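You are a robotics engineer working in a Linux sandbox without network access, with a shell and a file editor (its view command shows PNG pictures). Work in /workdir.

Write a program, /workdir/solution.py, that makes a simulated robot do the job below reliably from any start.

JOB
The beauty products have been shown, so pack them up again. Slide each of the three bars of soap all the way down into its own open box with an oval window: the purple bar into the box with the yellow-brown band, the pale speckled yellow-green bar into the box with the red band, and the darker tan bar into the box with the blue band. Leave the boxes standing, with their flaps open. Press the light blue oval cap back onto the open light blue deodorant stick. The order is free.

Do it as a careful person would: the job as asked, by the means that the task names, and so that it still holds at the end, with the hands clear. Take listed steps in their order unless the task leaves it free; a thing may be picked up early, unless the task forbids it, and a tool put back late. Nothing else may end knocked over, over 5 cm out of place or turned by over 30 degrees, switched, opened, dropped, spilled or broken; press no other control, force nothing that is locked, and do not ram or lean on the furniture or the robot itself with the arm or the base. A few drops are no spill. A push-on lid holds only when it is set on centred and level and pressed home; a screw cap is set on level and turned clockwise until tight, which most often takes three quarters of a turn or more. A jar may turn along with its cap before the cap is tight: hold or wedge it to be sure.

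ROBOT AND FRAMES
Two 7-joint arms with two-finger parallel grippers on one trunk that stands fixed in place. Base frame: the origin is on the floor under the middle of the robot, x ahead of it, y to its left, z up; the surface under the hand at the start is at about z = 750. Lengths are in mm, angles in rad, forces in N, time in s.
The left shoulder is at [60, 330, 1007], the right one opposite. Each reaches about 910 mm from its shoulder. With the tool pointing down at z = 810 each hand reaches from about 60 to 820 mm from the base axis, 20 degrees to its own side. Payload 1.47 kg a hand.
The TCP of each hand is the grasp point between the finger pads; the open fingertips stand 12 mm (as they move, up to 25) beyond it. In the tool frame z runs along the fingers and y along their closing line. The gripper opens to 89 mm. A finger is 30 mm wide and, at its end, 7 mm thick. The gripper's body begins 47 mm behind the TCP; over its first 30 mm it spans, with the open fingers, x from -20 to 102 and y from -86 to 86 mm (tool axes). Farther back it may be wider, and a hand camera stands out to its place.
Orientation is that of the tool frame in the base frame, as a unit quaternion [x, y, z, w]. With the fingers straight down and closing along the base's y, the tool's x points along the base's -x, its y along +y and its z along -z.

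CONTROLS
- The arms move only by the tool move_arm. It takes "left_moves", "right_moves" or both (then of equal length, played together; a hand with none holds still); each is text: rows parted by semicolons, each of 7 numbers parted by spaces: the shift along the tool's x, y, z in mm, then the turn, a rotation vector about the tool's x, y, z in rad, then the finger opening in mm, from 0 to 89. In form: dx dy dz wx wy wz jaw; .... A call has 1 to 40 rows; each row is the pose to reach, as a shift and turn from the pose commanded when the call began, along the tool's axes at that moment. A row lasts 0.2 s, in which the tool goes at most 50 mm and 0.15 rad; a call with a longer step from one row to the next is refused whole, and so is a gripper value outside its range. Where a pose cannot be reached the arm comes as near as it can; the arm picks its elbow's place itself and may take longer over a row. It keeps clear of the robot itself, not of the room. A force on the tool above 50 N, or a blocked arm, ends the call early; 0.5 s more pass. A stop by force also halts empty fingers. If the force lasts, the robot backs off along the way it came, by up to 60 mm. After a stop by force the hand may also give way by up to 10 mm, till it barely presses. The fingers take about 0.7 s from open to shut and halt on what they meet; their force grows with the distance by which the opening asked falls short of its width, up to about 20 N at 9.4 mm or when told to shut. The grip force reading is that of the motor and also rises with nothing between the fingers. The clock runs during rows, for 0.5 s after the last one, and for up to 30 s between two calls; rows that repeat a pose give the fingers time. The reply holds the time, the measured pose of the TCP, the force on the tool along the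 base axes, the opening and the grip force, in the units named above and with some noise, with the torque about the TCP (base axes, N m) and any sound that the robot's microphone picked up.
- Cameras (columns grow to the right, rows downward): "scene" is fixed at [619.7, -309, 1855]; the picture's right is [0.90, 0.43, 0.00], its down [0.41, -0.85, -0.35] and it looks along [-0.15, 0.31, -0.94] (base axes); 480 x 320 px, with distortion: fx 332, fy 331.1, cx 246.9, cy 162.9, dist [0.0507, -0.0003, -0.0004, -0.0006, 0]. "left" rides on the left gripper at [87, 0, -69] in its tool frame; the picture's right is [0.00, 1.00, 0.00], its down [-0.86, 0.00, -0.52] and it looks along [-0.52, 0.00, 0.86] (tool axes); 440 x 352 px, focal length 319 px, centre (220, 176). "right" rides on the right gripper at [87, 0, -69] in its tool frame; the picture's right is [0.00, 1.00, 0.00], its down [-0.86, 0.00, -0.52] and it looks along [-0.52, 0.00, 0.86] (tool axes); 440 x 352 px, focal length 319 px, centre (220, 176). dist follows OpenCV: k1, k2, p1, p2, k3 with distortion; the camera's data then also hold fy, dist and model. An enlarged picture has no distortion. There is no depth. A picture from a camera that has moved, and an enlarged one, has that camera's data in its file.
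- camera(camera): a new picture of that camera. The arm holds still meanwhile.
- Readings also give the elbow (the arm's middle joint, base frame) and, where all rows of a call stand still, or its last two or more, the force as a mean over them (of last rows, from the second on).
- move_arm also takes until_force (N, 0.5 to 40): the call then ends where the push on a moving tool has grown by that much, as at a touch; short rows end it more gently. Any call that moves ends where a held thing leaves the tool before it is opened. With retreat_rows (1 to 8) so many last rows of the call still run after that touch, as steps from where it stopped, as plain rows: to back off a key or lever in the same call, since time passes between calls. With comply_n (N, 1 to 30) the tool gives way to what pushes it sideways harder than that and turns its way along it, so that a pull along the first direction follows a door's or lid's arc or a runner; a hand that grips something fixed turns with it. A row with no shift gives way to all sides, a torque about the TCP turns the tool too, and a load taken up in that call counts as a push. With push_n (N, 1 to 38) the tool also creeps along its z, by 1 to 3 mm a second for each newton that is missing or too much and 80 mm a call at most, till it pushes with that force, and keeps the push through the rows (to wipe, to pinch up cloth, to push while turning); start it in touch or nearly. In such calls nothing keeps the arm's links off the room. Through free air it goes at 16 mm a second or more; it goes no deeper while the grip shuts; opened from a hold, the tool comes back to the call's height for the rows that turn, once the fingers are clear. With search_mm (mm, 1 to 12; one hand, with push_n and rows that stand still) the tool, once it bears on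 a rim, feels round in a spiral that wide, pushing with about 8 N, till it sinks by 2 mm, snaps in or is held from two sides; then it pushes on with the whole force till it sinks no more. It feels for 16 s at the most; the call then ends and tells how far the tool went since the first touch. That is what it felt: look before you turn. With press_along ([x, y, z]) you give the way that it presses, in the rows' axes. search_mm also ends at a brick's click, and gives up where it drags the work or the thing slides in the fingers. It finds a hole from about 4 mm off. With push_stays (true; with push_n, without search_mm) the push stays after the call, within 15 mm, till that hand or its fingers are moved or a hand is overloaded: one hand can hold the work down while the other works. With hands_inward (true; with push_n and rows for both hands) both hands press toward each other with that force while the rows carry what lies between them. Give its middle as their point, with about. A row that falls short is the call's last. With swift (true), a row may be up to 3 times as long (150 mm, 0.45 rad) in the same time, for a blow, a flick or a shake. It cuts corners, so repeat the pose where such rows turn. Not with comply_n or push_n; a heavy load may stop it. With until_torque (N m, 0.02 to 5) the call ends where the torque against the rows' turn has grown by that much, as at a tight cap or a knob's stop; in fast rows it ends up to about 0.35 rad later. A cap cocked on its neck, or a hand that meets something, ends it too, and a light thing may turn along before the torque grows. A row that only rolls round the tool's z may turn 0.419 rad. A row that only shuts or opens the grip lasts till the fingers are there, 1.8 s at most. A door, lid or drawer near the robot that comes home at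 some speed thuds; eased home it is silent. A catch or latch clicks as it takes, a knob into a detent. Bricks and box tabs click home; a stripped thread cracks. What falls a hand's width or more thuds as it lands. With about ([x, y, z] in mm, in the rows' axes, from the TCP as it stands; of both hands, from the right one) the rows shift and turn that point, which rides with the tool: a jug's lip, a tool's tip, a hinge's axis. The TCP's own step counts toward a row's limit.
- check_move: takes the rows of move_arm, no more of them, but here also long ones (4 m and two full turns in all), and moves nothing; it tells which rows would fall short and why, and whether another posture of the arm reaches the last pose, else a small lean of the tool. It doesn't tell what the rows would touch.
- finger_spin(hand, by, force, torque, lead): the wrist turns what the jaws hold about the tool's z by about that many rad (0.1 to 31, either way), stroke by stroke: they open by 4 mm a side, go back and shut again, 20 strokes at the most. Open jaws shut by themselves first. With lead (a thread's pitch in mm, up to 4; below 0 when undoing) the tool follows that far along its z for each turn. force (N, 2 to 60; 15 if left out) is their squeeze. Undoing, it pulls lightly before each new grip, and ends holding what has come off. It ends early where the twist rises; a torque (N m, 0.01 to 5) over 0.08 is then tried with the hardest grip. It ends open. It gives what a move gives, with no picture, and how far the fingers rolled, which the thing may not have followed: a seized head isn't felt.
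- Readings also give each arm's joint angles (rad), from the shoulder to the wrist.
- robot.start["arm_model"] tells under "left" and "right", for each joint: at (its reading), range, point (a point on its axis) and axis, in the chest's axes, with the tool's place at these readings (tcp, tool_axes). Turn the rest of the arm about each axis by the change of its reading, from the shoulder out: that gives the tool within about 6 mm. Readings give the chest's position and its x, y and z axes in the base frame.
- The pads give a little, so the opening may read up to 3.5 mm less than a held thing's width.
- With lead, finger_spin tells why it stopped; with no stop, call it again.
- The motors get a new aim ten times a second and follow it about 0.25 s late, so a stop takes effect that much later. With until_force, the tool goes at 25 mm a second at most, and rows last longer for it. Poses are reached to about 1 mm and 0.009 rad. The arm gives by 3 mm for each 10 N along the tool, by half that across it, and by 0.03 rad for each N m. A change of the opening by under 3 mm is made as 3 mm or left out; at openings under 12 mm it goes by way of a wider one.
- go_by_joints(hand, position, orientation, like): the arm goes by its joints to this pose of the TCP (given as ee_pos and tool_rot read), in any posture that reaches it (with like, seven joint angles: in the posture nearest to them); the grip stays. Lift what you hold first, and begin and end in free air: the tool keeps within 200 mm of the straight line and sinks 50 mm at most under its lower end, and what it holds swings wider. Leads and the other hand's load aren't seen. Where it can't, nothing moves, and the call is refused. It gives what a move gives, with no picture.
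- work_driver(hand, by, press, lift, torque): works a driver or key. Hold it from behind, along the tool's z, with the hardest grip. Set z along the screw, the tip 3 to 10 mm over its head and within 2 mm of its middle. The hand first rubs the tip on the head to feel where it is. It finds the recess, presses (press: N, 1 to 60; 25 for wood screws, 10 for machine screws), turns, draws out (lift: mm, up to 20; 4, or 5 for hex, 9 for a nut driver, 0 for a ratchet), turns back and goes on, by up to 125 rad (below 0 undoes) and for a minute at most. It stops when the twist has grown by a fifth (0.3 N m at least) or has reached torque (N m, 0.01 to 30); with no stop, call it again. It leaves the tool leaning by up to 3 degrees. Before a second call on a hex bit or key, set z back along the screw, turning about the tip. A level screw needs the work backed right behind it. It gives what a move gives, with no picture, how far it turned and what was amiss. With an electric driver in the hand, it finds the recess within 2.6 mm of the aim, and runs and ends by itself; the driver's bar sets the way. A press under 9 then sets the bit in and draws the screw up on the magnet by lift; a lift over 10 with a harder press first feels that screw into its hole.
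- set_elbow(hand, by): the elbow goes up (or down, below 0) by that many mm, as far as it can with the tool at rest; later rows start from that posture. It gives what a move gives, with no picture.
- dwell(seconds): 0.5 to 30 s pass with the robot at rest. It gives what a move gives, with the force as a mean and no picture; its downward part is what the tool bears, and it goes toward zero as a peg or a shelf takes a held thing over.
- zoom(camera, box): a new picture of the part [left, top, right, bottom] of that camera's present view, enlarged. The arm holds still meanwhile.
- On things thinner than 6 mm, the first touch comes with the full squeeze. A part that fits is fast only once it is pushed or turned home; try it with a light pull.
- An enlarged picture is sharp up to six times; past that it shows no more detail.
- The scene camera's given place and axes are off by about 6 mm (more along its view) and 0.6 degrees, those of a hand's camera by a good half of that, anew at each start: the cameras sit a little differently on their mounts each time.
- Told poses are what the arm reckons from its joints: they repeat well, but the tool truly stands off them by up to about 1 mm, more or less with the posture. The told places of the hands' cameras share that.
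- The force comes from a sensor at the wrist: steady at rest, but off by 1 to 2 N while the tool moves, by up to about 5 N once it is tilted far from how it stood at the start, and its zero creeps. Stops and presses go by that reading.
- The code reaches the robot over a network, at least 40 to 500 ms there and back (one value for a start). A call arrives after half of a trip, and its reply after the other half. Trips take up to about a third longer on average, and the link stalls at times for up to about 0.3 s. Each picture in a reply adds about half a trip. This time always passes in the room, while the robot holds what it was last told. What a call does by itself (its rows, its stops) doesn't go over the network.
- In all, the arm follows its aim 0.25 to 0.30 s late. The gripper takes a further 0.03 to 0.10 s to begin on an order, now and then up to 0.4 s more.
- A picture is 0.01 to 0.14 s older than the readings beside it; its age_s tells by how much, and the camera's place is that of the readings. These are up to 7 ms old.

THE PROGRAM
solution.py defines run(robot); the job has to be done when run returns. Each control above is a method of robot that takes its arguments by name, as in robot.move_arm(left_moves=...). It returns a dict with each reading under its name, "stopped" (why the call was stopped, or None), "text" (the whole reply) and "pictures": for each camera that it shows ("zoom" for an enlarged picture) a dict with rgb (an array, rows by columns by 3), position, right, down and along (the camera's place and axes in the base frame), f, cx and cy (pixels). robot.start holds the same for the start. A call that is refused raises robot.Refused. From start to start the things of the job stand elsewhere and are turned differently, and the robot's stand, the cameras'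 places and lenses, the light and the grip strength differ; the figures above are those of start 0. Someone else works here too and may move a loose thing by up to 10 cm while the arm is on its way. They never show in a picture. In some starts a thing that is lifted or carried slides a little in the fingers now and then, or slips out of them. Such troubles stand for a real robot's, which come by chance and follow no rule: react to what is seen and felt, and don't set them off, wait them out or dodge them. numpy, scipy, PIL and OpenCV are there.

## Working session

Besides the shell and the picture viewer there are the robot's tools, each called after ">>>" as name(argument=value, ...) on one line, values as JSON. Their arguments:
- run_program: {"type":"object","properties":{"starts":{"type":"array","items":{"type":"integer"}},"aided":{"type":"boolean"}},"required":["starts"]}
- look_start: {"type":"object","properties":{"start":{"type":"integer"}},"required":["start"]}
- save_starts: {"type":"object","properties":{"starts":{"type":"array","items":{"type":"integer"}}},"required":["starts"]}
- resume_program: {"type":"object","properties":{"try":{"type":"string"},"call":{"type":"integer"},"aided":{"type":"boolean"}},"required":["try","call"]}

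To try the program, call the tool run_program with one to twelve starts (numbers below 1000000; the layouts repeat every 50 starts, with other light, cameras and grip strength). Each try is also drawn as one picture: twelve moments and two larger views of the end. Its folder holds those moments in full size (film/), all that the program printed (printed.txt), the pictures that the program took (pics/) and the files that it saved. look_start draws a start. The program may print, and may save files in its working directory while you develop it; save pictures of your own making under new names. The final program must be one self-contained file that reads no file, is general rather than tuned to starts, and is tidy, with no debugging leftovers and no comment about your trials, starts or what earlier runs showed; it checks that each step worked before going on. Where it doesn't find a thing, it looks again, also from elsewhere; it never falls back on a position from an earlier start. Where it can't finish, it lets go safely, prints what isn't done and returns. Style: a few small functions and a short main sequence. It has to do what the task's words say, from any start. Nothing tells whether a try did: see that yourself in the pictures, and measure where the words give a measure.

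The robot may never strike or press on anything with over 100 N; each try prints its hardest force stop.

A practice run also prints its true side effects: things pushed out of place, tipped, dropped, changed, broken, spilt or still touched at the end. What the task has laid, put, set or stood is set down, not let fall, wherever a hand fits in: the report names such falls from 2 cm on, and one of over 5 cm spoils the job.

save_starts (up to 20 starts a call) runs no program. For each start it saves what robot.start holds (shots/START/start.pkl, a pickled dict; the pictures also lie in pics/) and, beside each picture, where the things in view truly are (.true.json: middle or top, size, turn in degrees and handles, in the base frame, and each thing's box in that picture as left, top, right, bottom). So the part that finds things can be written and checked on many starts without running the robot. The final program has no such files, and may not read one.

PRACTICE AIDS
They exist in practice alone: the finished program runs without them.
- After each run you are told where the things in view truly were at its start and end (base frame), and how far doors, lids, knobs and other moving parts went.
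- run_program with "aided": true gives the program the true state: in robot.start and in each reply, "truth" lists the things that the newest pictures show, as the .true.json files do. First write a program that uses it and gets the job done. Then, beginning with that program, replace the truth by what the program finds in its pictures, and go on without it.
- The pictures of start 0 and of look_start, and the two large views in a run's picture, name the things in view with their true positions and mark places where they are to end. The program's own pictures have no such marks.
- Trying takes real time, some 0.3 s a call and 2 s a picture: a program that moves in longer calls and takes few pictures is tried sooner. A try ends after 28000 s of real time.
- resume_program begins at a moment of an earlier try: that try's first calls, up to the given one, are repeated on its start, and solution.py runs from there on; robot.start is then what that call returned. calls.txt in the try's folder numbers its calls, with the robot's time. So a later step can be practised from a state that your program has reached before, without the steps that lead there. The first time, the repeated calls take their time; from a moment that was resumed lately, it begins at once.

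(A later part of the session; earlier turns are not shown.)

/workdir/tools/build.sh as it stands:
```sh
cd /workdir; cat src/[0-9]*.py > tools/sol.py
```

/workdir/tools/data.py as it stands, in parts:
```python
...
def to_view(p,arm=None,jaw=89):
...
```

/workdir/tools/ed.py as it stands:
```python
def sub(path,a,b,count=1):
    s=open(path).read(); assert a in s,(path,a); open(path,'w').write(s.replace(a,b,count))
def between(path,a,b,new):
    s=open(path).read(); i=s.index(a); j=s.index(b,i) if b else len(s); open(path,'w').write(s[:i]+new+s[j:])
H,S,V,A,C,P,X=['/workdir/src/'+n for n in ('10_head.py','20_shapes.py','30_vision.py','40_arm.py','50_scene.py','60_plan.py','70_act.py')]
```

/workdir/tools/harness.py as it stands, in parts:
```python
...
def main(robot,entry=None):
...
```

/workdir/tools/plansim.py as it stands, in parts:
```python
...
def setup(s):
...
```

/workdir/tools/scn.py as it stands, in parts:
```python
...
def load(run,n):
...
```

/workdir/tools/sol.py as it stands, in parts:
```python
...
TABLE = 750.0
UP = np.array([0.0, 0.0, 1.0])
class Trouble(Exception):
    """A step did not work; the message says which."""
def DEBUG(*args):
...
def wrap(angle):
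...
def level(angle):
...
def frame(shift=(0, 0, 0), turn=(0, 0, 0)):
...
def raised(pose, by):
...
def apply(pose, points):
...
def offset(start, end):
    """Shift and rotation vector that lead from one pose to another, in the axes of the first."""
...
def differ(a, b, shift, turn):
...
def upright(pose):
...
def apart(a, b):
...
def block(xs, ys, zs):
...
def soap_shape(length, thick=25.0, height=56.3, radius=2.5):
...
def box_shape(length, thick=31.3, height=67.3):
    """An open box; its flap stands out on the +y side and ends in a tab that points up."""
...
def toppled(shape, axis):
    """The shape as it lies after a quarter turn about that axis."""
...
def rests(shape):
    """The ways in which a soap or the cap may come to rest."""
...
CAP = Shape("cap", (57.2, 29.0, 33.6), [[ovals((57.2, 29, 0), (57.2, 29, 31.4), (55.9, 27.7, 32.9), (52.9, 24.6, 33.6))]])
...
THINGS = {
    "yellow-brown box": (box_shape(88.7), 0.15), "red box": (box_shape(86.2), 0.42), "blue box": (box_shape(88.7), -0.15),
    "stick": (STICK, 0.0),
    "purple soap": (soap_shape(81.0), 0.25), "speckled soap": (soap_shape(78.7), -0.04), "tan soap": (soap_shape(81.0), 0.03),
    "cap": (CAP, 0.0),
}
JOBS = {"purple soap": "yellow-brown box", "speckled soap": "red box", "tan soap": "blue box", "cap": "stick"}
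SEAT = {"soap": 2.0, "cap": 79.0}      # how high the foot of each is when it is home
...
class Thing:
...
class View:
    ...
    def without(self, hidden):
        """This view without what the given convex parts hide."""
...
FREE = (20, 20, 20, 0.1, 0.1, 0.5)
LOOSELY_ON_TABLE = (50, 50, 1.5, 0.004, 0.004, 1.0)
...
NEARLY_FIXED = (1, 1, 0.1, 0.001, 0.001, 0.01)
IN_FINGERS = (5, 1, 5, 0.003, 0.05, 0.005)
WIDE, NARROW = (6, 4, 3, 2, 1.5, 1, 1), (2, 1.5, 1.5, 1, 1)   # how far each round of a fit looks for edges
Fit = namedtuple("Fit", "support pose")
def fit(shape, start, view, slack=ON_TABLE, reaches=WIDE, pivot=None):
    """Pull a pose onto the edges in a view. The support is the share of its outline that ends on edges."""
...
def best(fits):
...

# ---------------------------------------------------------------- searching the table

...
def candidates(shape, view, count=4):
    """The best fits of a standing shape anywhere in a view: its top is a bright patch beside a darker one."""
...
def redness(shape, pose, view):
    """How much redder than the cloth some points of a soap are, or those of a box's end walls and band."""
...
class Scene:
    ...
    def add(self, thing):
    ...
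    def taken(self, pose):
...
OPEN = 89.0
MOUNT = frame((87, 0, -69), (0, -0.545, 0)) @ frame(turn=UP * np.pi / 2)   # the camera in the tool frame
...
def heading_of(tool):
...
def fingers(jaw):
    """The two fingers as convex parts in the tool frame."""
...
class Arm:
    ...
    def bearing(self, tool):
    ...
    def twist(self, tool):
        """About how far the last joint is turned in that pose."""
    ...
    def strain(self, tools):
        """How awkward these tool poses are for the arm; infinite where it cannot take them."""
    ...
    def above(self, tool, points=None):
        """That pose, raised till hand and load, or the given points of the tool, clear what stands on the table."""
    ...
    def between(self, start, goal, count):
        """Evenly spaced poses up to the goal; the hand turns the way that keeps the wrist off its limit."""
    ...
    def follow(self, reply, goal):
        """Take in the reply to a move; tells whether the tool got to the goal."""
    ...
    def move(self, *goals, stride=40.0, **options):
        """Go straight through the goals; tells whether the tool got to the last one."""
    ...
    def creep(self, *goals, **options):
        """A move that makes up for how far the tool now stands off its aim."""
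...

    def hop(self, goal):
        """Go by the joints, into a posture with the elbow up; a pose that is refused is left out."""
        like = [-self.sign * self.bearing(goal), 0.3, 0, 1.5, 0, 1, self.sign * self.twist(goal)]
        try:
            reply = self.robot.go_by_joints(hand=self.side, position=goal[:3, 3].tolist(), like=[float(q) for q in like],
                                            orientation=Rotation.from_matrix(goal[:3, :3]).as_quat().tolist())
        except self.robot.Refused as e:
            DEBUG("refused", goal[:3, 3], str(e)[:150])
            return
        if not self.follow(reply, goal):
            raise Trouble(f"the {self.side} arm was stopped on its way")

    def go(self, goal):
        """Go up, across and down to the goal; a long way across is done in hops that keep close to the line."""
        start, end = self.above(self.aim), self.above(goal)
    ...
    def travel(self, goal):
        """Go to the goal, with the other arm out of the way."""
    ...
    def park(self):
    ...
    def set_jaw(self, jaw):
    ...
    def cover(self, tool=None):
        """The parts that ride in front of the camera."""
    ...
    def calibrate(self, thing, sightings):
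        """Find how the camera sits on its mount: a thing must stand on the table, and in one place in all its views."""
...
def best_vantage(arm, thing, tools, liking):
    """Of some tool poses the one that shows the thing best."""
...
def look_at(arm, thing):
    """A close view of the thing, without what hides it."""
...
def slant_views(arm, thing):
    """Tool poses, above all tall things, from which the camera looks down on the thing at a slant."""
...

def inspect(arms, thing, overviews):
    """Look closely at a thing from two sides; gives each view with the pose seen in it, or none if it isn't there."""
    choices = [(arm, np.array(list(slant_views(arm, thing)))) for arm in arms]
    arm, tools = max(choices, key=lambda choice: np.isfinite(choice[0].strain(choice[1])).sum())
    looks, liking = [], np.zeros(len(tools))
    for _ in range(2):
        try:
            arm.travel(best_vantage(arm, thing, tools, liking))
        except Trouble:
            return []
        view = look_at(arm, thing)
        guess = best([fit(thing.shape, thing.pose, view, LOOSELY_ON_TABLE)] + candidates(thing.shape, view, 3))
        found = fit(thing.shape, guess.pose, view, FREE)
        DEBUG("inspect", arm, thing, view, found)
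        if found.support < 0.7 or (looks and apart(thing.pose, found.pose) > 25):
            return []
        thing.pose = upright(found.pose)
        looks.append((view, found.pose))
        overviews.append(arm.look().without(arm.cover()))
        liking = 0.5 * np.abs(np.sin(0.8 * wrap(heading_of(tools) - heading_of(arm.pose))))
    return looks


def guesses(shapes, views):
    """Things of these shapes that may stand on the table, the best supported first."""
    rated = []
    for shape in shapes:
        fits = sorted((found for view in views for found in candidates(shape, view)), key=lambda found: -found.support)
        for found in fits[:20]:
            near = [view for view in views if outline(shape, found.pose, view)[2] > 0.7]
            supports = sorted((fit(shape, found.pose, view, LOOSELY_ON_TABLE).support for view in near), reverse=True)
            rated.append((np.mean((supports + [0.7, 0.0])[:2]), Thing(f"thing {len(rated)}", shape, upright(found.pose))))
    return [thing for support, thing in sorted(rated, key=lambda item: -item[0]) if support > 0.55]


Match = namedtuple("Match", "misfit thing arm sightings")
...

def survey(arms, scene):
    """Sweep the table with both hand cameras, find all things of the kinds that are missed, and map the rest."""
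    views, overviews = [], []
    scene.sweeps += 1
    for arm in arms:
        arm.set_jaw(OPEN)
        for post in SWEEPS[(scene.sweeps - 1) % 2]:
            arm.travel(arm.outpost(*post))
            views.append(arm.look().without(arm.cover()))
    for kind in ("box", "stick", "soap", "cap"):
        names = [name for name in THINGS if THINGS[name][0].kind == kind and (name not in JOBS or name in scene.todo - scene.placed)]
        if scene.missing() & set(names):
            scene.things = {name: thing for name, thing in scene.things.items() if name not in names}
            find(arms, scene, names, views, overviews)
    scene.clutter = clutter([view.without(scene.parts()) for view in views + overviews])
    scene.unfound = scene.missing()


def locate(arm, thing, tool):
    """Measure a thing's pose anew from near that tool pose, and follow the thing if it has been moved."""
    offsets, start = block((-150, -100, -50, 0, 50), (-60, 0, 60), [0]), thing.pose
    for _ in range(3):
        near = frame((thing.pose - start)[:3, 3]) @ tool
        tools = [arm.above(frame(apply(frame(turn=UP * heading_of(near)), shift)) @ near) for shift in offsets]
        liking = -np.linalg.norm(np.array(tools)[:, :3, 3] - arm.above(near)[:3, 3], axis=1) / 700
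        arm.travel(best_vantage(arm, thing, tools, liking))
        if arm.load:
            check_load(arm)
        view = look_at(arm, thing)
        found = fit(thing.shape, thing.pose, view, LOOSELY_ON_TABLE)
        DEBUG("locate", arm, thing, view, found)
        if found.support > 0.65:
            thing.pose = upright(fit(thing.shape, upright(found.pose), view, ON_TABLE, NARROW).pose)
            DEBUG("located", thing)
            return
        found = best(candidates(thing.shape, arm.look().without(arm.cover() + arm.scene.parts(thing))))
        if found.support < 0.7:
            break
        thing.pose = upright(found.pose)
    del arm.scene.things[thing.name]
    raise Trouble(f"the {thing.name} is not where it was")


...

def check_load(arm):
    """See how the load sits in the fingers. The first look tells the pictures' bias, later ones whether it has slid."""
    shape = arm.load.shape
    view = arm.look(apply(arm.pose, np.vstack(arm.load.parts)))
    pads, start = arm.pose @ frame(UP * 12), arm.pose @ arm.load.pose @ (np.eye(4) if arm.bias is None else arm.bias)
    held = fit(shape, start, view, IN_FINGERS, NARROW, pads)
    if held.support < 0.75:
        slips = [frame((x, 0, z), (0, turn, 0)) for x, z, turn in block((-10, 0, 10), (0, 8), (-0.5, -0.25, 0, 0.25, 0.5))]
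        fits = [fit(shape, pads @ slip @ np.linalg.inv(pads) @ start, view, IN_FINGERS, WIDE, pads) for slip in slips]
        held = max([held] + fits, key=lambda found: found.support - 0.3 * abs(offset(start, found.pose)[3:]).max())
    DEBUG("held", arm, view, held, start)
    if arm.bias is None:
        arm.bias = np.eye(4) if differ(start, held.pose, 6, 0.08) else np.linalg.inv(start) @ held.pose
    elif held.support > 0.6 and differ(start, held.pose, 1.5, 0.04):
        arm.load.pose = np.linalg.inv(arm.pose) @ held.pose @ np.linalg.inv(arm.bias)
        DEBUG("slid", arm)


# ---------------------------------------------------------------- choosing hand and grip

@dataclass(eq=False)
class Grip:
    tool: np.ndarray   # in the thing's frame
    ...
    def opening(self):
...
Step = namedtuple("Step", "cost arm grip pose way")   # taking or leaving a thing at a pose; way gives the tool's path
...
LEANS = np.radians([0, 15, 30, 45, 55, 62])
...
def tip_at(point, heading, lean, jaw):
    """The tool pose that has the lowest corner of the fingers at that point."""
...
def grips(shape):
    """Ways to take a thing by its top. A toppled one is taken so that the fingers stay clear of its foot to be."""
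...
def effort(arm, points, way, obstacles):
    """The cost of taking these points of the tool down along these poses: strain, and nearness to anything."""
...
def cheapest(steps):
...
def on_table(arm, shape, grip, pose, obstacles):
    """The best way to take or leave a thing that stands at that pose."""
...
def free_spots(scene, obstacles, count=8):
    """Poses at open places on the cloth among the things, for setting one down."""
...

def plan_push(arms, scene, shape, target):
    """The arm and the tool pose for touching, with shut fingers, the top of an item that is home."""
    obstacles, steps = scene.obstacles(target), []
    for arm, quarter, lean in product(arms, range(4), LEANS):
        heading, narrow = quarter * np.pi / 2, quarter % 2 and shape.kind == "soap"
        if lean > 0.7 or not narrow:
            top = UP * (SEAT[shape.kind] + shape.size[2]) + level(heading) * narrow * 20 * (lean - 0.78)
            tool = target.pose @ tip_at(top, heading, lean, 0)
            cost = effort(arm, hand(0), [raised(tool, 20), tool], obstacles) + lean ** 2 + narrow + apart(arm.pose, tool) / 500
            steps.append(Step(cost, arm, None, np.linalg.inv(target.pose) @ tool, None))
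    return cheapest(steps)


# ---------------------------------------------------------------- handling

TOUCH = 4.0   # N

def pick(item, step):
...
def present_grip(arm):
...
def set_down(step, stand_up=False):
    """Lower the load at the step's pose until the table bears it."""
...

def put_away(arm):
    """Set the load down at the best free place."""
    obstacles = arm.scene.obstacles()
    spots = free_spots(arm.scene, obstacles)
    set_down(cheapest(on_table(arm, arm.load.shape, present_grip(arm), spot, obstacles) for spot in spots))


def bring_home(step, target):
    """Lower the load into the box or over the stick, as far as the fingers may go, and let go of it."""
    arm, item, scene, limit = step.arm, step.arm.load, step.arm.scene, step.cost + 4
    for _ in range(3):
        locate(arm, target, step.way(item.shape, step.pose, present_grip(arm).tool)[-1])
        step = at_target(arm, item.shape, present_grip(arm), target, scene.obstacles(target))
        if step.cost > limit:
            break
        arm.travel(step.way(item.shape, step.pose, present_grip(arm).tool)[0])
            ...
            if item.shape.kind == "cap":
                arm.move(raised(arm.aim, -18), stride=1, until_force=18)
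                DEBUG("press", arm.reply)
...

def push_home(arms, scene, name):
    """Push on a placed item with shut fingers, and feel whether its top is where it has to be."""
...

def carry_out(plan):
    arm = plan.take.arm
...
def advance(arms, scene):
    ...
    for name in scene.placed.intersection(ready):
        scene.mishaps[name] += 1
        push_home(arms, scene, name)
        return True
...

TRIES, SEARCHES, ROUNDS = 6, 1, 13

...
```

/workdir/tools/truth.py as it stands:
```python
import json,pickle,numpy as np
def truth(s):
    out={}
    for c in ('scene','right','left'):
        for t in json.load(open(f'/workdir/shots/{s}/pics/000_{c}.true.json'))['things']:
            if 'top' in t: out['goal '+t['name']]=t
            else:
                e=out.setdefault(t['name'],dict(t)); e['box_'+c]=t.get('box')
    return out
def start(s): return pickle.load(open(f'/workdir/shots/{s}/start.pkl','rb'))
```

View /workdir/view/m.png

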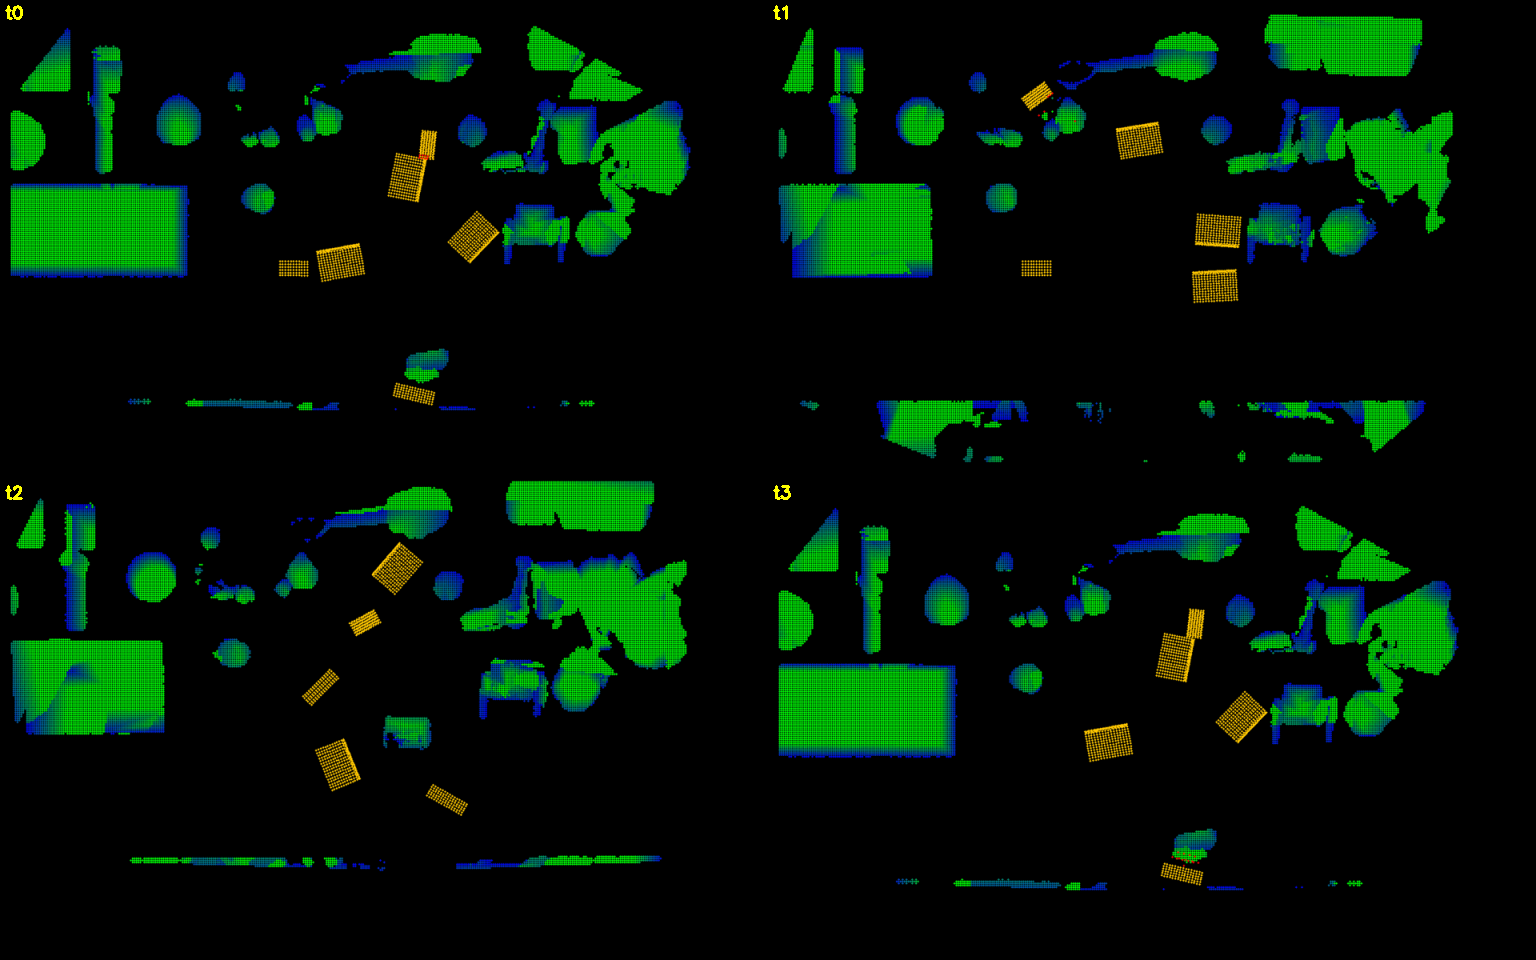

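```bash
cd /workdir
python - <<'E'
import sys; sys.path.insert(0,'tools')
from ed import *
sub(S,'"red box": (box_shape(86.2), 0.42), "blue box": (box_shape(88.7), -0.15)','"red box": (box_shape(86.2), 0.48), "blue box": (box_shape(88.7), -0.17)')
sub(S,'"purple soap": (soap_shape(81.0), 0.25)','"purple soap": (soap_shape(81.0), 0.26)')
sub(S,'(soap_shape(81.0), 0.03)','(soap_shape(81.0), 0.02)')
sub(V,'IN_FINGERS = (5, 1, 5, 0.003, 0.05, 0.005)\n','')
sub(V,'''# ---------------------------------------------------------------- searching''','''def refit(shape, start, view, slack):
    """The best of several fits that begin round a pose."""
    found = fit(shape, start, view, slack)
    nudges = [] if found.support > 0.9 else [8 * level(a * np.pi / 2) for a in range(4)]
    return best([found] + [fit(shape, start @ frame(nudge), view, slack) for nudge in nudges])


# ---------------------------------------------------------------- searching''')
between(A,'    def hop(','    def go(','''    def hop(self, goal):
        """Go by the joints, into a posture with the elbow up; where that is refused, go straight."""
        like = [-self.sign * self.bearing(goal), 0.3, 0, 1.5, 0, 1, self.sign * self.twist(goal)]
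        try:
            self.follow(self.robot.go_by_joints(
                hand=self.side, position=goal[:3, 3].tolist(), like=[float(q) for q in like],
                orientation=Rotation.from_matrix(goal[:3, :3]).as_quat().tolist()), goal)
        except self.robot.Refused as e:
            DEBUG("refused", goal[:3, 3], str(e)[:150])
            self.move(goal)
        if self.reply["stopped"]:
            raise Trouble(f"the {self.side} arm was stopped on its way")

''')
between(C,'def inspect(','def guesses(','''def lookalikes(shape, pose):
    """Poses that are easily taken for that one: the flap of a box looks like its opening."""
    return [pose] + [pose @ frame((0, y, 0), UP * np.pi) for y in (0, 31) if shape.kind == "box"]


def inspect(arms, thing, overviews):
    """Look closely at a thing from two sides; gives each view with the pose seen in it, or none if it isn't there."""
    choices = [(arm, np.array(list(slant_views(arm, thing)))) for arm in arms]
    arm, tools = max(choices, key=lambda choice: np.isfinite(choice[0].strain(choice[1])).sum())
    views, liking = [], np.zeros(len(tools))
    for _ in range(2):
        try:
            arm.travel(best_vantage(arm, thing, tools, liking))
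        except Trouble:
            return []
        views.append(look_at(arm, thing))
        poses = [thing.pose] + [found.pose for found in candidates(thing.shape, views[-1], 3) if found.support > 0.5]
        fits = max(([refit(thing.shape, other, view, FREE) for view in views]
                    for pose in poses for other in lookalikes(thing.shape, pose)), key=support)
        DEBUG("inspect", arm, thing, views[-1], fits[-1])
        if support(fits) < 0.65:
            return []
        thing.pose = upright(fits[-1].pose)
        overviews.append(arm.look().without(arm.cover()))
        liking = 0.5 * np.abs(np.sin(0.8 * wrap(heading_of(tools) - heading_of(arm.pose))))
    return [(view, found.pose) for view, found in zip(views, fits)]


''')
sub(V,'def refit(','''def support(fits):
    return np.mean([found.support for found in fits])


def refit(''')
sub(C,'for support, thing in sorted(rated, key=lambda item: -item[0]) if support > 0.55]','for merit, thing in sorted(rated, key=lambda item: -item[0]) if merit > 0.55]')
between(C,'Match = ','def survey(','''Match = namedtuple("Match", "misfit support thing arm sightings")


def likeness(thing, looks):
    """How badly a named thing matches these looks: in colour, in outline and in size, which shows as its distance."""
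    views, arm = [view for view, _ in looks], looks[0][0].arm
    fits = [fit(thing.shape, pose, view, FREE) for view, pose in looks]
    tints = np.array([tint for view, found in zip(views, fits) for tint in redness(thing.shape, found.pose, view)] or [0.0])
    if thing.shape.kind == "box":
        tints = tints[np.abs(tints) >= np.median(np.abs(tints))]
    rise = np.mean([found.pose[2, 3] for found in fits]) - TABLE
    DEBUG("tint", thing.name, round(np.median(tints), 2), round(rise, 1), round(support(fits), 2))
    errors = (np.median(tints) - THINGS[thing.name][1]) / 0.03, rise / (4 if arm.sightings else 10)
    sightings = [(view.told, np.linalg.inv(view.pose) @ found.pose) for view, found in zip(views, fits)]
    return Match(np.hypot(1, errors).sum() - support(fits) / 0.05, support(fits), thing, arm, sightings)


def find(arms, scene, names, views, overviews):
    """Find the named things, which are of one kind, and tell them apart."""
    shapes = {name: rests(THINGS[name][0]) if name in JOBS and scene.sweeps > 1 else [THINGS[name][0]] for name in names}
    found, tried, sure, enough = [], [], 0, 0.7 if shapes[names[0]][0].kind == "box" else 0.82
    for thing in guesses(shapes[names[0]], views):
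        repeated = any(shape is thing.shape and apart(pose, thing.pose) < 25 for shape, pose in tried)
        if sure == len(names) or len(tried) == 10 or repeated or scene.taken(thing.pose):
            continue
        tried.append((thing.shape, thing.pose))
        looks, rest = inspect(arms, thing, overviews), shapes[names[0]].index(thing.shape)
        matches = [likeness(Thing(name, shapes[name][rest], thing.pose), looks) for name in names if looks]
        if best(matches).support > enough and not scene.taken(thing.pose):
            scene.things[thing.name] = thing
            found.append(matches)
            sure += best(matches).support > enough + 0.1
    scene.things = {name: thing for name, thing in scene.things.items() if name in THINGS}
    misfits = np.reshape([match.misfit for matches in found for match in matches], (-1, len(names)))
    chosen = [found[i][j] for i, j in zip(*linear_sum_assignment(misfits))]
    for match in chosen:
        match.arm.calibrate(match.thing, match.sightings)
    for _, _, thing, arm, sightings in chosen:
        thing.pose = upright(np.mean([told @ arm.camera_error @ seen for told, seen in sightings], axis=0))
        scene.add(thing)
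        DEBUG("found", thing)


''')
sub(C,'found = fit(thing.shape, thing.pose, view, LOOSELY_ON_TABLE)\n        DEBUG("locate"','found = refit(thing.shape, thing.pose, view, LOOSELY_ON_TABLE)\n        DEBUG("locate"')
between(C,'def check_load(',None,'''def check_load(arm):
    """See how the load sits in the fingers. The first look tells the pictures' bias, later ones whether it has slid."""
    shape, closing = arm.load.shape, np.abs(arm.load.pose[1, :3])
    view = arm.look(apply(arm.pose, np.vstack(arm.load.parts)))
    start = arm.pose @ arm.load.pose @ (np.eye(4) if arm.bias is None else arm.bias)
    pads = start @ frame(apply(np.linalg.inv(arm.load.pose), UP * 12))
    slack = np.r_[5 - 4 * closing, 0.003 + 0.05 * (closing + UP * (shape.kind == "cap"))]
    held = fit(shape, start, view, slack, NARROW, pads)
    if held.support < 0.75:
        across = np.cross(closing, UP)
        slips = [frame(across * x - UP * z, closing * turn) for x, z, turn in block((-10, 0, 10), (0, 8), np.arange(-2, 3) / 4)]
        fits = [fit(shape, pads @ slip @ np.linalg.inv(pads) @ start, view, slack, WIDE, pads) for slip in slips]
        held = max([held] + fits, key=lambda found: found.support - 0.3 * abs(offset(start, found.pose)[3:]).max())
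    DEBUG("held", arm, view, held, start)
    if arm.bias is None:
        arm.bias = np.eye(4) if differ(start, held.pose, 6, 0.08) else np.linalg.inv(start) @ held.pose
    elif held.support > 0.6 and differ(start, held.pose, 1.5, 0.04):
        arm.load.pose = np.linalg.inv(arm.pose) @ held.pose @ np.linalg.inv(arm.bias)
        DEBUG("slid", arm)


''')
between(P,'def plan_push(',None,'''def plan_push(arms, scene, shape, target):
    """The arm and the tool pose for touching, with shut fingers, the top of an item that is home."""
    obstacles, steps = scene.obstacles(target), []
    for arm, quarter, lean in product(arms, range(4), LEANS):
        heading, narrow = quarter * np.pi / 2, quarter % 2 and shape.kind == "soap"
        shift = 20 * (lean - 0.78) if narrow else -15 * (lean > 0.7 and shape.kind == "soap")
        if lean > 0.7 or not narrow:
            tool = target.pose @ tip_at(UP * (SEAT[shape.kind] + shape.size[2]) + level(heading) * shift, heading, lean, 0)
            cost = effort(arm, hand(0), [raised(tool, 20), tool], obstacles) + lean ** 2 + narrow + apart(arm.pose, tool) / 500
            steps.append(Step(cost + scene.mishaps[arm, target.name], arm, None, np.linalg.inv(target.pose) @ tool, None))
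    return cheapest(steps)


''')
sub(X,'step.arm.scene, step.cost + 4','step.arm.scene, 2 * step.cost + 6')
between(X,'def push_home(','def carry_out(','''def feel_top(step, target, force):
    """Push down with shut fingers at the step's pose; tells how far above it they were stopped."""
    arm = step.arm
    locate(arm, target, target.pose @ step.pose)
    tool = target.pose @ step.pose
    arm.travel(arm.above(tool))
    arm.set_jaw(0)
    arm.creep(raised(tool, 15), stride=4, until_force=TOUCH)
    arm.creep(raised(tool, -12), stride=1.2, until_force=force)
    rise = arm.pose[2, 3] - tool[2, 3]
    DEBUG("press", rise, arm.reply)
    arm.move(arm.above(arm.aim), stride=15)
    arm.set_jaw(OPEN)
    return rise


def push_home(arms, scene, name):
    """Push on a placed item, and feel whether its top is where it has to be."""
    target = scene.things[JOBS[name]]
    step = plan_push(arms, scene, THINGS[name][0], target)
    scene.mishaps.update([name, (step.arm, target.name)])
    rise = feel_top(step, target, PRESS if name == "cap" else TOUCH) if step.cost < 20 else 0.0
    if rise > 3:
        raise Trouble(f"the {name} stands {rise:.0f} mm too high")
    scene.placed.remove(name)
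    if rise < -6:
        raise Trouble(f"the {name} is not at the {target.name}")
    scene.todo.remove(name)


''')
sub(X,'TOUCH = 4.0   # N','TOUCH, PRESS = 4.0, 18.0   # N')
sub(X,'until_force=18)','until_force=PRESS)')
sub(X,'''        scene.mishaps[name] += 1
        push_home''','''        push_home''')
sub(X,'''    for arm in arms:
        if arm.load:
            put_away(arm)
    ready''','''    for arm in arms:
        put_away(arm)
    ready''')
between(X,'def put_away(','def bring_home(','''def put_away(arm):
    """Set the load, if there is one, down at the best free place."""
    if arm.load:
        obstacles = arm.scene.obstacles()
        spots = free_spots(arm.scene, obstacles)
        set_down(cheapest(on_table(arm, arm.load.shape, present_grip(arm), spot, obstacles) for spot in spots))


''')
between(X,'TRIES, SEARCHES',None,'''def withdraw(arms):
    for arm in arms:
        put_away(arm)
        arm.park()


def persist(robot, step, limit):
    """Repeat a step as long as it has more to do or runs into trouble."""
    for _ in range(limit):
        try:
            if not step():
                return
        except (Trouble, robot.Refused) as trouble:
            print(trouble)


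TRIES, SEARCHES, ROUNDS = 8, 2, 22


def run(robot):
    scene = Scene()
    arms = left, right = Arm(robot, "left", scene), Arm(robot, "right", scene)
    left.other, right.other = right, left
    persist(robot, partial(advance, arms, scene), ROUNDS)
    persist(robot, partial(withdraw, arms), 4)
    for name in sorted(scene.todo):
        print(f"not done: the {name} is not home at the {JOBS[name]}")
''')
E
sh tools/build.sh; cat > /tmp/t.py <<'E'
import sys; sys.path.insert(0,'/workdir/tools')
from data import *
import sol,harness
np.set_printoptions(precision=1,suppress=True,linewidth=160)
L=pickle.load(open('/workdir/runs/018_start84/log.pkl','rb'))
class A(FakeArm):
    def look(s,pts): return s.view
def D(what,*a):
    if what=='held': print('  %.2f'%a[2].support,offset(a[3],a[2].pose)*(1,1,1,57,57,57))
    else: print('  slid')
sol.DEBUG=D
for lean,calls in ((30,(230,237,240,245,248,253,256,266)),(30,(281,288,293)),(15,(161,))):
    a=A(); a.bias=None
    g=[g for g in grips(CAP) if g.width>40 and abs(np.degrees(np.arcsin(g.tool[2,0]))-(45 if calls[0]==230 else lean))<1][0]
    a.load=Thing('cap',CAP,np.linalg.inv(g.tool))
    for n in calls:
        a.view=to_view(L[n][2]['pictures']['zoom'],a,0); a.pose=a.view.told@np.linalg.inv(MOUNT); print(n,end=''); check_load(a)
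E
python /tmp/t.py
```

```text
230  0.95 [-0.5 -0.6 -2.5  0.2  0.   0.4]
237  0.97 [-0.2 -2.  -0.4 -0.8  0.   6.3]
  slid
240  0.85 [ 0.1 -0.1  0.1 -0.2 -0.   0.3]
245  0.95 [-0.  -0.3 -0.1 -0.7 -0.   0.2]
248  0.84 [ 0.  -0.2  0.1 -0.3 -0.   0.3]
253  0.95 [-0.  -0.3 -0.1 -0.7 -0.   0.2]
256  0.85 [ 0.  -0.2  0.  -0.2 -0.   0.3]
266  0.93 [ 0.1 -1.2 -0.  -0.3  0.   3.7]
  slid
281  0.94 [-0.5 -0.8 -0.9  0.1  0.   0. ]
288  0.95 [-0.  -0.1 -0.3  0.2 -0.  -0.1]
293  0.86 [-0.  -0.2 -0.2  0.2 -0.   0.2]
161  0.94 [-0.5 -0.7  0.   0.  -0.   0.1]
```

```bash
cd /workdir && cat > tools/exp_cap.py <<'E'
import sys; sys.path.insert(0,'/workdir/tools')
from sol import *
import sol,plansim,pickle,os
def entry(robot):
    s=int(os.getcwd().split('start')[-1])%50
    _,sc=plansim.setup(s); arms=l,r=Arm(robot,'left',sc),Arm(robot,'right',sc); l.other,r.other=r,l
    sc.sweeps=2; cap=sc.things['cap']; out=[]
    def shots(arm,thing):
        tools=np.array(list(slant_views(arm,thing))); ok=tools[np.isfinite(arm.strain(tools))]
        for t in ok[np.linspace(0,len(ok)-1,4).astype(int)]:
            arm.travel(t); v=look_at(arm,thing); out.append((thing.shape.size,thing.pose,v.told,v.rgb,v.focal,v.centre))
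    for k in range(3):
        shape=cap.shape; nxt=toppled(shape,(1,0,0)); inside=nxt.righted[1]
        ob=sc.obstacles(cap); spots=free_spots(sc,ob); opts=[]
        for arm in arms:
            for g in grips(shape):
                after=Grip(inside@g.tool,g.width)
                if g.width>40 and after.tool[2,2]<-.5:
                    t=on_table(arm,shape,g,cap.pose,ob); lv=cheapest(on_table(arm,nxt,after,sp,ob) for sp in spots); opts.append((t.cost+lv.cost,t,lv))
        c,t,lv=min(opts,key=lambda o:o[0]); sol.DEBUG('opt',c)
        pick(cap,t); arm=t.arm
        arm.load=Thing('cap',nxt,arm.load.pose@np.linalg.inv(inside)); arm.bias=None
        set_down(lv); cap=sc.things['cap']; arm.set_jaw(OPEN); shots(arm,cap)
        pickle.dump(out,open('cap.pkl','wb'))
E
cp solution.py /tmp/sol_h.py; cat solution.py; cat > solution.py <<'E'
import sys; sys.path.insert(0,'/workdir/tools')
def run(robot):
    import harness,exp_cap
    harness.main(robot,exp_cap.entry)
E
```

```text
import sys; sys.path.insert(0,'/workdir/tools')
import harness
def run(robot): harness.main(robot)
```

>>> run_program(starts=[50], aided=true)

```text
start 50: the program ran to its end; ended at 16 s after 10 calls; force stops 0; side effects: none; picture: runs/019_start50/film.png
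truly, at the start (base frame, mm): lavender soap middle [310.0, -29.0, 778.0], turned -149.0 degrees; lavender soap box top [468.0, -132.0, 752.0], turned -87.0 degrees; mint soap middle [374.0, -346.0, 778.0], turned -69.0 degrees; mint soap box top [772.0, 24.0, 752.0], turned -81.0 degrees; oatmeal soap middle [310.0, 131.0, 778.0], turned 44.0 degrees; oatmeal soap box top [614.0, -137.0, 752.0], turned 85.0 degrees; deodorant stick middle [877.0, 238.0, 802.0], turned 126.0 degrees; lavender soap box flap middle [499.0, -130.0, 823.0], turned to 160.0 degrees (shut 0.0, open 160.0); lavender soap box middle [468.0, -132.0, 783.0], turned -87.0 degrees; oatmeal soap box flap middle [583.0, -135.0, 823.0], turned to 160.0 degrees (shut 0.0, open 160.0); deodorant cap middle [520.0, 240.0, 767.0], turned -90.0 degrees; perfume vial middle [571.0, -207.0, 758.0], turned -93.0 degrees; oatmeal soap box middle [614.0, -137.0, 783.0], turned 85.0 degrees; perfume sample box flap middle [573.0, -261.0, 759.0], turned to 0.0 degrees (shut 0.0, open 160.0); perfume cap middle [615.0, -209.0, 758.0], turned -93.0 degrees; citrus perfume spray head middle [618.0, -209.0, 758.0], slid to -0.0 (shut 0.0, open 2.0)
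truly, at the end (base frame, mm): lavender soap middle [310.0, -29.0, 778.0], turned -149.0 degrees; lavender soap box top [468.0, -132.0, 752.0], turned -87.0 degrees; mint soap middle [374.0, -346.0, 778.0], turned -69.0 degrees; mint soap box top [772.0, 24.0, 752.0], turned -81.0 degrees; oatmeal soap middle [310.0, 131.0, 778.0], turned 44.0 degrees; deodorant stick middle [877.0, 238.0, 802.0], turned 126.0 degrees; body butter jar lid middle [667.0, 310.0, 808.0], turned -76.0 degrees; body butter jar middle [667.0, 310.0, 780.0], turned -76.0 degrees; foundation cap middle [787.0, 289.0, 820.0], turned -82.0 degrees; deodorant cap middle [520.0, 240.0, 767.0], turned -90.0 degrees; primer tube middle [788.0, 331.0, 804.0], turned 101.0 degrees; foundation bottle middle [787.0, 289.0, 788.0], turned -82.0 degrees; oil dropper middle [800.0, 209.0, 802.0], turned -76.0 degrees; lipstick cap middle [832.0, 386.0, 797.0], turned -87.0 degrees; primer cap middle [787.0, 331.0, 762.0], turned 101.0 degrees; face oil box flap middle [828.0, 171.0, 844.0], turned to -0.0 degrees (shut 0.0, open 160.0)
truly, parts that move: lavender soap box flap turns from 0 (shut) to 160 (open) degrees: 160 at the start, 160 to 160 on the way, 160 at the end; oatmeal soap box flap turns from 0 (shut) to 160 (open) degrees: 160 at the start, 160 to 160 on the way, 160 at the end; perfume sample box flap turns from 0 (shut) to 160 (open) degrees: 0 at the start, 0 to 0 on the way, 0 at the end; citrus perfume spray head slides from 0 (shut) to 2 (open) mm: -0 at the start, -0 to -0 on the way, -0 at the end; yellow cage hook turns from 0 (shut) to 80 (open) degrees: -0 at the start, -0 to -0 on the way, -0 at the end; yellow cage lid turns from 0 (shut) to 105 (open) degrees: -0 at the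 start, -0 to -0 on the way, -0 at the end; face oil box flap turns from 0 (shut) to 160 (open) degrees: -0 at the start, -0 to -0 on the way, -0 at the end; mint soap box flap turns from 0 (shut) to 160 (open) degrees: 160 at the start, 160 to 160 on the way, 160 at the end
Traceback (most recent call last):
  File "/workdir/tools/harness.py", line 44, in main
    try: (entry or sol.run)(spy)
         ~~~~~~~~~~~~~~~~~~^^^^^
  File "/workdir/tools/exp_cap.py", line 21, in entry
    pick(cap,t); arm=t.arm
    ~~~~^^^^^^^
  File "/workdir/tools/sol.py", line 986, in pick
    locate(arm, item, item.pose @ grip.tool)
    ~~~~~~^^^^^^^^^^^^^^^^^^^^^^^^^^^^^^^^^^
  File "/workdir/tools/sol.py", line 781, in locate
    arm.travel(best_vantage(arm, thing, tools, liking))
               ~~~~~~~~~~~~^^^^^^^^^^^^^^^^^^^^^^^^^^^
  File "/workdir/tools/sol.py", line 653, in best_vantage
    raise Trouble(f"the {thing.name} is out of the {arm.side} hand's reach")
sol.Trouble: the cap is out of the left hand's reach

BAD[310.0, -29.0, 778.0] BAD[374.0, -346.0, 778.0] BAD[310.0, 131.0, 778.0] BAD[520.0, 240.0, 767.0] cpu 4
```

```bash
cd /workdir && python - <<'E'
import sys; sys.path.insert(0,'tools')
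from ed import *
between('tools/exp_cap.py','    for k in range(3):','        pick(cap,t)','''    axis=(1,0,0)
    def takes(shape,pose,ob,axis):
        nxt=toppled(shape,axis); inside=nxt.righted[1]
        return [(on_table(arm,shape,g,pose,ob),nxt,Grip(inside@g.tool,g.width)) for arm in arms for g in grips(shape) if g.width>40 and (inside@g.tool)[2,2]<-.5]
    for k in range(2):
        shape=cap.shape; ob=sc.obstacles(cap); spots=free_spots(sc,ob,4); opts=[]
        for ax in ([axis] if k else [(1,0,0),(-1,0,0)]):
            t,nxt,after=min(takes(shape,cap.pose,ob,ax),key=lambda o:o[0].cost)
            for sp in spots:
                lv=on_table(t.arm,nxt,after,sp,ob); opts.append((t.cost+lv.cost+(0 if k else min(o[0].cost for o in takes(nxt,sp,ob,ax))),t,lv,nxt,ax))
        c,t,lv,nxt,axis=min(opts,key=lambda o:o[0]); sol.DEBUG('opt',c); inside=nxt.righted[1]
''')
sub('tools/exp_cap.py',"        pick(cap,t)","        if k==0: shots(t.arm,cap)\n        pick(cap,t)")
E
cat > /tmp/t.py <<'E'
import sys,os; sys.path.insert(0,'/workdir/tools')
import exp_cap,sol
from truth import start
class R: start=start(0)
os.chdir('/workdir/runs/019_start50'); sol.DEBUG=print
exp_cap.entry(R)
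E
python /tmp/t.py 2>&1 | head -3
```

```text
opt inf
Traceback (most recent call last):
  File "/workdir/tools/sol.py", line 571, in hop
```

```bash
cd /workdir && python - <<'E'
import sys; sys.path.insert(0,'tools')
from ed import *
between('tools/exp_cap.py','        return [(on_table','    for k in range(2)','''        return [(on_table(arm,shape,Grip(np.linalg.inv(inside)@g.tool,g.width),pose,ob),nxt,g) for arm in arms for g in grips(nxt) if g.width>40 and (np.linalg.inv(inside)@g.tool)[2,2]<-.5]
''')
sub('tools/exp_cap.py',"            t,nxt,after=min(takes(shape,cap.pose,ob,ax),key=lambda o:o[0].cost)\n","          for t,nxt,after in [o for o in takes(shape,cap.pose,ob,ax) if o[0].cost<20]:\n")
E
python /tmp/t.py 2>&1 | head -3
```

```text
opt 0.6196372169720546
Traceback (most recent call last):
  File "/workdir/tools/sol.py", line 571, in hop
```

>>> run_program(starts=[50], aided=true)

```text
start 50: the program ran to its end; ended at 126 s after 84 calls; force stops 0; side effects: deodorant/cap tipped; picture: runs/020_start50/film.png
truly, at the start (base frame, mm): lavender soap middle [310.0, -29.0, 778.0], turned -149.0 degrees; lavender soap box top [468.0, -132.0, 752.0], turned -87.0 degrees; mint soap middle [374.0, -346.0, 778.0], turned -69.0 degrees; mint soap box top [772.0, 24.0, 752.0], turned -81.0 degrees; oatmeal soap middle [310.0, 131.0, 778.0], turned 44.0 degrees; oatmeal soap box top [614.0, -137.0, 752.0], turned 85.0 degrees; deodorant stick middle [877.0, 238.0, 802.0], turned 126.0 degrees; lavender soap box flap middle [499.0, -130.0, 823.0], turned to 160.0 degrees (shut 0.0, open 160.0); lavender soap box middle [468.0, -132.0, 783.0], turned -87.0 degrees; oatmeal soap box flap middle [583.0, -135.0, 823.0], turned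 to 160.0 degrees (shut 0.0, open 160.0); deodorant cap middle [520.0, 240.0, 767.0], turned -90.0 degrees; perfume vial middle [571.0, -207.0, 758.0], turned -93.0 degrees; oatmeal soap box middle [614.0, -137.0, 783.0], turned 85.0 degrees; perfume sample box flap middle [573.0, -261.0, 759.0], turned to 0.0 degrees (shut 0.0, open 160.0); perfume cap middle [615.0, -209.0, 758.0], turned -93.0 degrees; citrus perfume spray head middle [618.0, -209.0, 758.0], slid to -0.0 (shut 0.0, open 2.0)
truly, at the end (base frame, mm): lavender soap middle [310.0, -29.0, 778.0], turned -149.0 degrees; mint soap middle [374.0, -346.0, 778.0], turned -69.0 degrees; mint soap box top [772.0, 24.0, 752.0], turned -81.0 degrees; oatmeal soap middle [310.0, 131.0, 778.0], turned 44.0 degrees; deodorant stick middle [877.0, 238.0, 802.0], turned 126.0 degrees; deodorant cap middle [408.0, 84.0, 767.0], turned -134.0 degrees; body butter jar lid middle [667.0, 310.0, 808.0], turned -76.0 degrees; body butter jar middle [667.0, 310.0, 780.0], turned -76.0 degrees; lavender soap box flap middle [499.0, -130.0, 823.0], turned to 160.0 degrees (shut 0.0, open 160.0)
truly, parts that move: lavender soap box flap turns from 0 (shut) to 160 (open) degrees: 160 at the start, 160 to 160 on the way, 160 at the end; oatmeal soap box flap turns from 0 (shut) to 160 (open) degrees: 160 at the start, 160 to 160 on the way, 160 at the end; perfume sample box flap turns from 0 (shut) to 160 (open) degrees: 0 at the start, 0 to 0 on the way, 0 at the end; citrus perfume spray head slides from 0 (shut) to 2 (open) mm: -0 at the start, -0 to -0 on the way, -0 at the end; yellow cage hook turns from 0 (shut) to 80 (open) degrees: -0 at the start, -0 to -0 on the way, -0 at the end; yellow cage lid turns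 from 0 (shut) to 105 (open) degrees: -0 at the start, -0 to -0 on the way, -0 at the end; face oil box flap turns from 0 (shut) to 160 (open) degrees: -0 at the start, -0 to -0 on the way, -0 at the end; mint soap box flap turns from 0 (shut) to 160 (open) degrees: 160 at the start, 160 to 160 on the way, 160 at the end
BAD[310.0, -29.0, 778.0] BAD[374.0, -346.0, 778.0] BAD[310.0, 131.0, 778.0] BAD[408.0, 84.0, 767.0] cpu 11
```

```bash
cd /workdir && cp /tmp/sol_h.py solution.py; cut -c1-150 runs/020_start50/dbg.txt; python - <<'E'
import pickle,numpy as np,cv2
o=pickle.load(open('runs/020_start50/cap.pkl','rb'))
ims=[cv2.resize(np.uint8(x[3])[...,::-1],(352,282),interpolation=cv2.INTER_AREA) for x in o]
cv2.imwrite('view/m.png',np.vstack([np.hstack(ims[i:i+4]) for i in range(0,len(ims),4)]))
E
```

```text
0 t0 cpu8 opt 0.6202413555024879
12 t26 cpu9 inspect l cap 1.00 seen 1.00 [ 5.01  0.59 -3.32 -0.32  0.01  0.5 ]  vs deodorant cap [ 0.7 -5.  -3.5] dyaw 0.5 tilt 0
15 t28 cpu9 inspect l cap 1.00 seen 1.00 [-7.86  3.01 -3.84  0.3   0.25 -0.06]  vs deodorant cap [ 3.4  2.8 -4. ] dyaw 0.4 tilt 0
16 t28 cpu9 tint cap -0.12 -3.6 1.0
16 t28 cpu9 calibrate left [-0.9   4.54 -0.92 -0.15 -0.1  -0.02]
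20 t34 cpu9 locate l cap 1.00 seen 1.00 [ 2.27 -5.92 -1.13  0.09 -0.01 -0.33]  vs deodorant cap [-2.4  0.6 -1.3] dyaw 0.1 tilt 0
20 t34 cpu9 located  vs deodorant cap [-2.5  0.6 -0.2] dyaw 0.1 tilt 0
22 t36 cpu9 check l cap 1.00 seen 1.00 [-0.58  0.12 -0.01  0.01 -0.    0.04]  vs deodorant cap [-2.4  1.2 -0.2] dyaw 0.1 tilt 0
25 t40 cpu9 held 0.97 [-1.48  0.44  0.85  0.09  0.01  0.15] belief  vs deodorant cap [-2.6  0.  -1.2] dyaw 0.1 tilt 0
32 t52 cpu9 held 0.85 [-1.29 -0.07 -0.62 -0.45  0.   -1.14] belief  vs deodorant cap [-0.7  0.5  1.1] dyaw 0.3 tilt 90
50 t80 cpu10 opt 0.5242842073101469
54 t86 cpu10 locate l cap 1.00 seen 1.00 [-2.47 -1.23  0.41  0.01 -0.   -0.27]  vs deodorant cap [-1.1  2.6  0.9] dyaw 0.7 tilt 90
54 t86 cpu10 located  vs deodorant cap [-1.1  2.6  0.5] dyaw 0.8 tilt 90
56 t88 cpu10 check l cap 1.00 seen 1.00 [ 0.61 -0.29  0.01  0.   -0.   -0.04]  vs deodorant cap [-1.7  2.4  0.5] dyaw 0.7 tilt 90
59 t92 cpu10 held 0.89 [-1.18  0.87  1.98  0.81  0.01 -0.58] belief  vs deodorant cap [-1.6  3.2 -0.4] dyaw 1.0 tilt 90
66 t101 cpu11 held 0.74 [-1.15  1.35 -0.75  0.4  -0.07 -1.09] belief  vs deodorant cap [-0.2  0.6  1.7] dyaw -1.1 tilt 179
```

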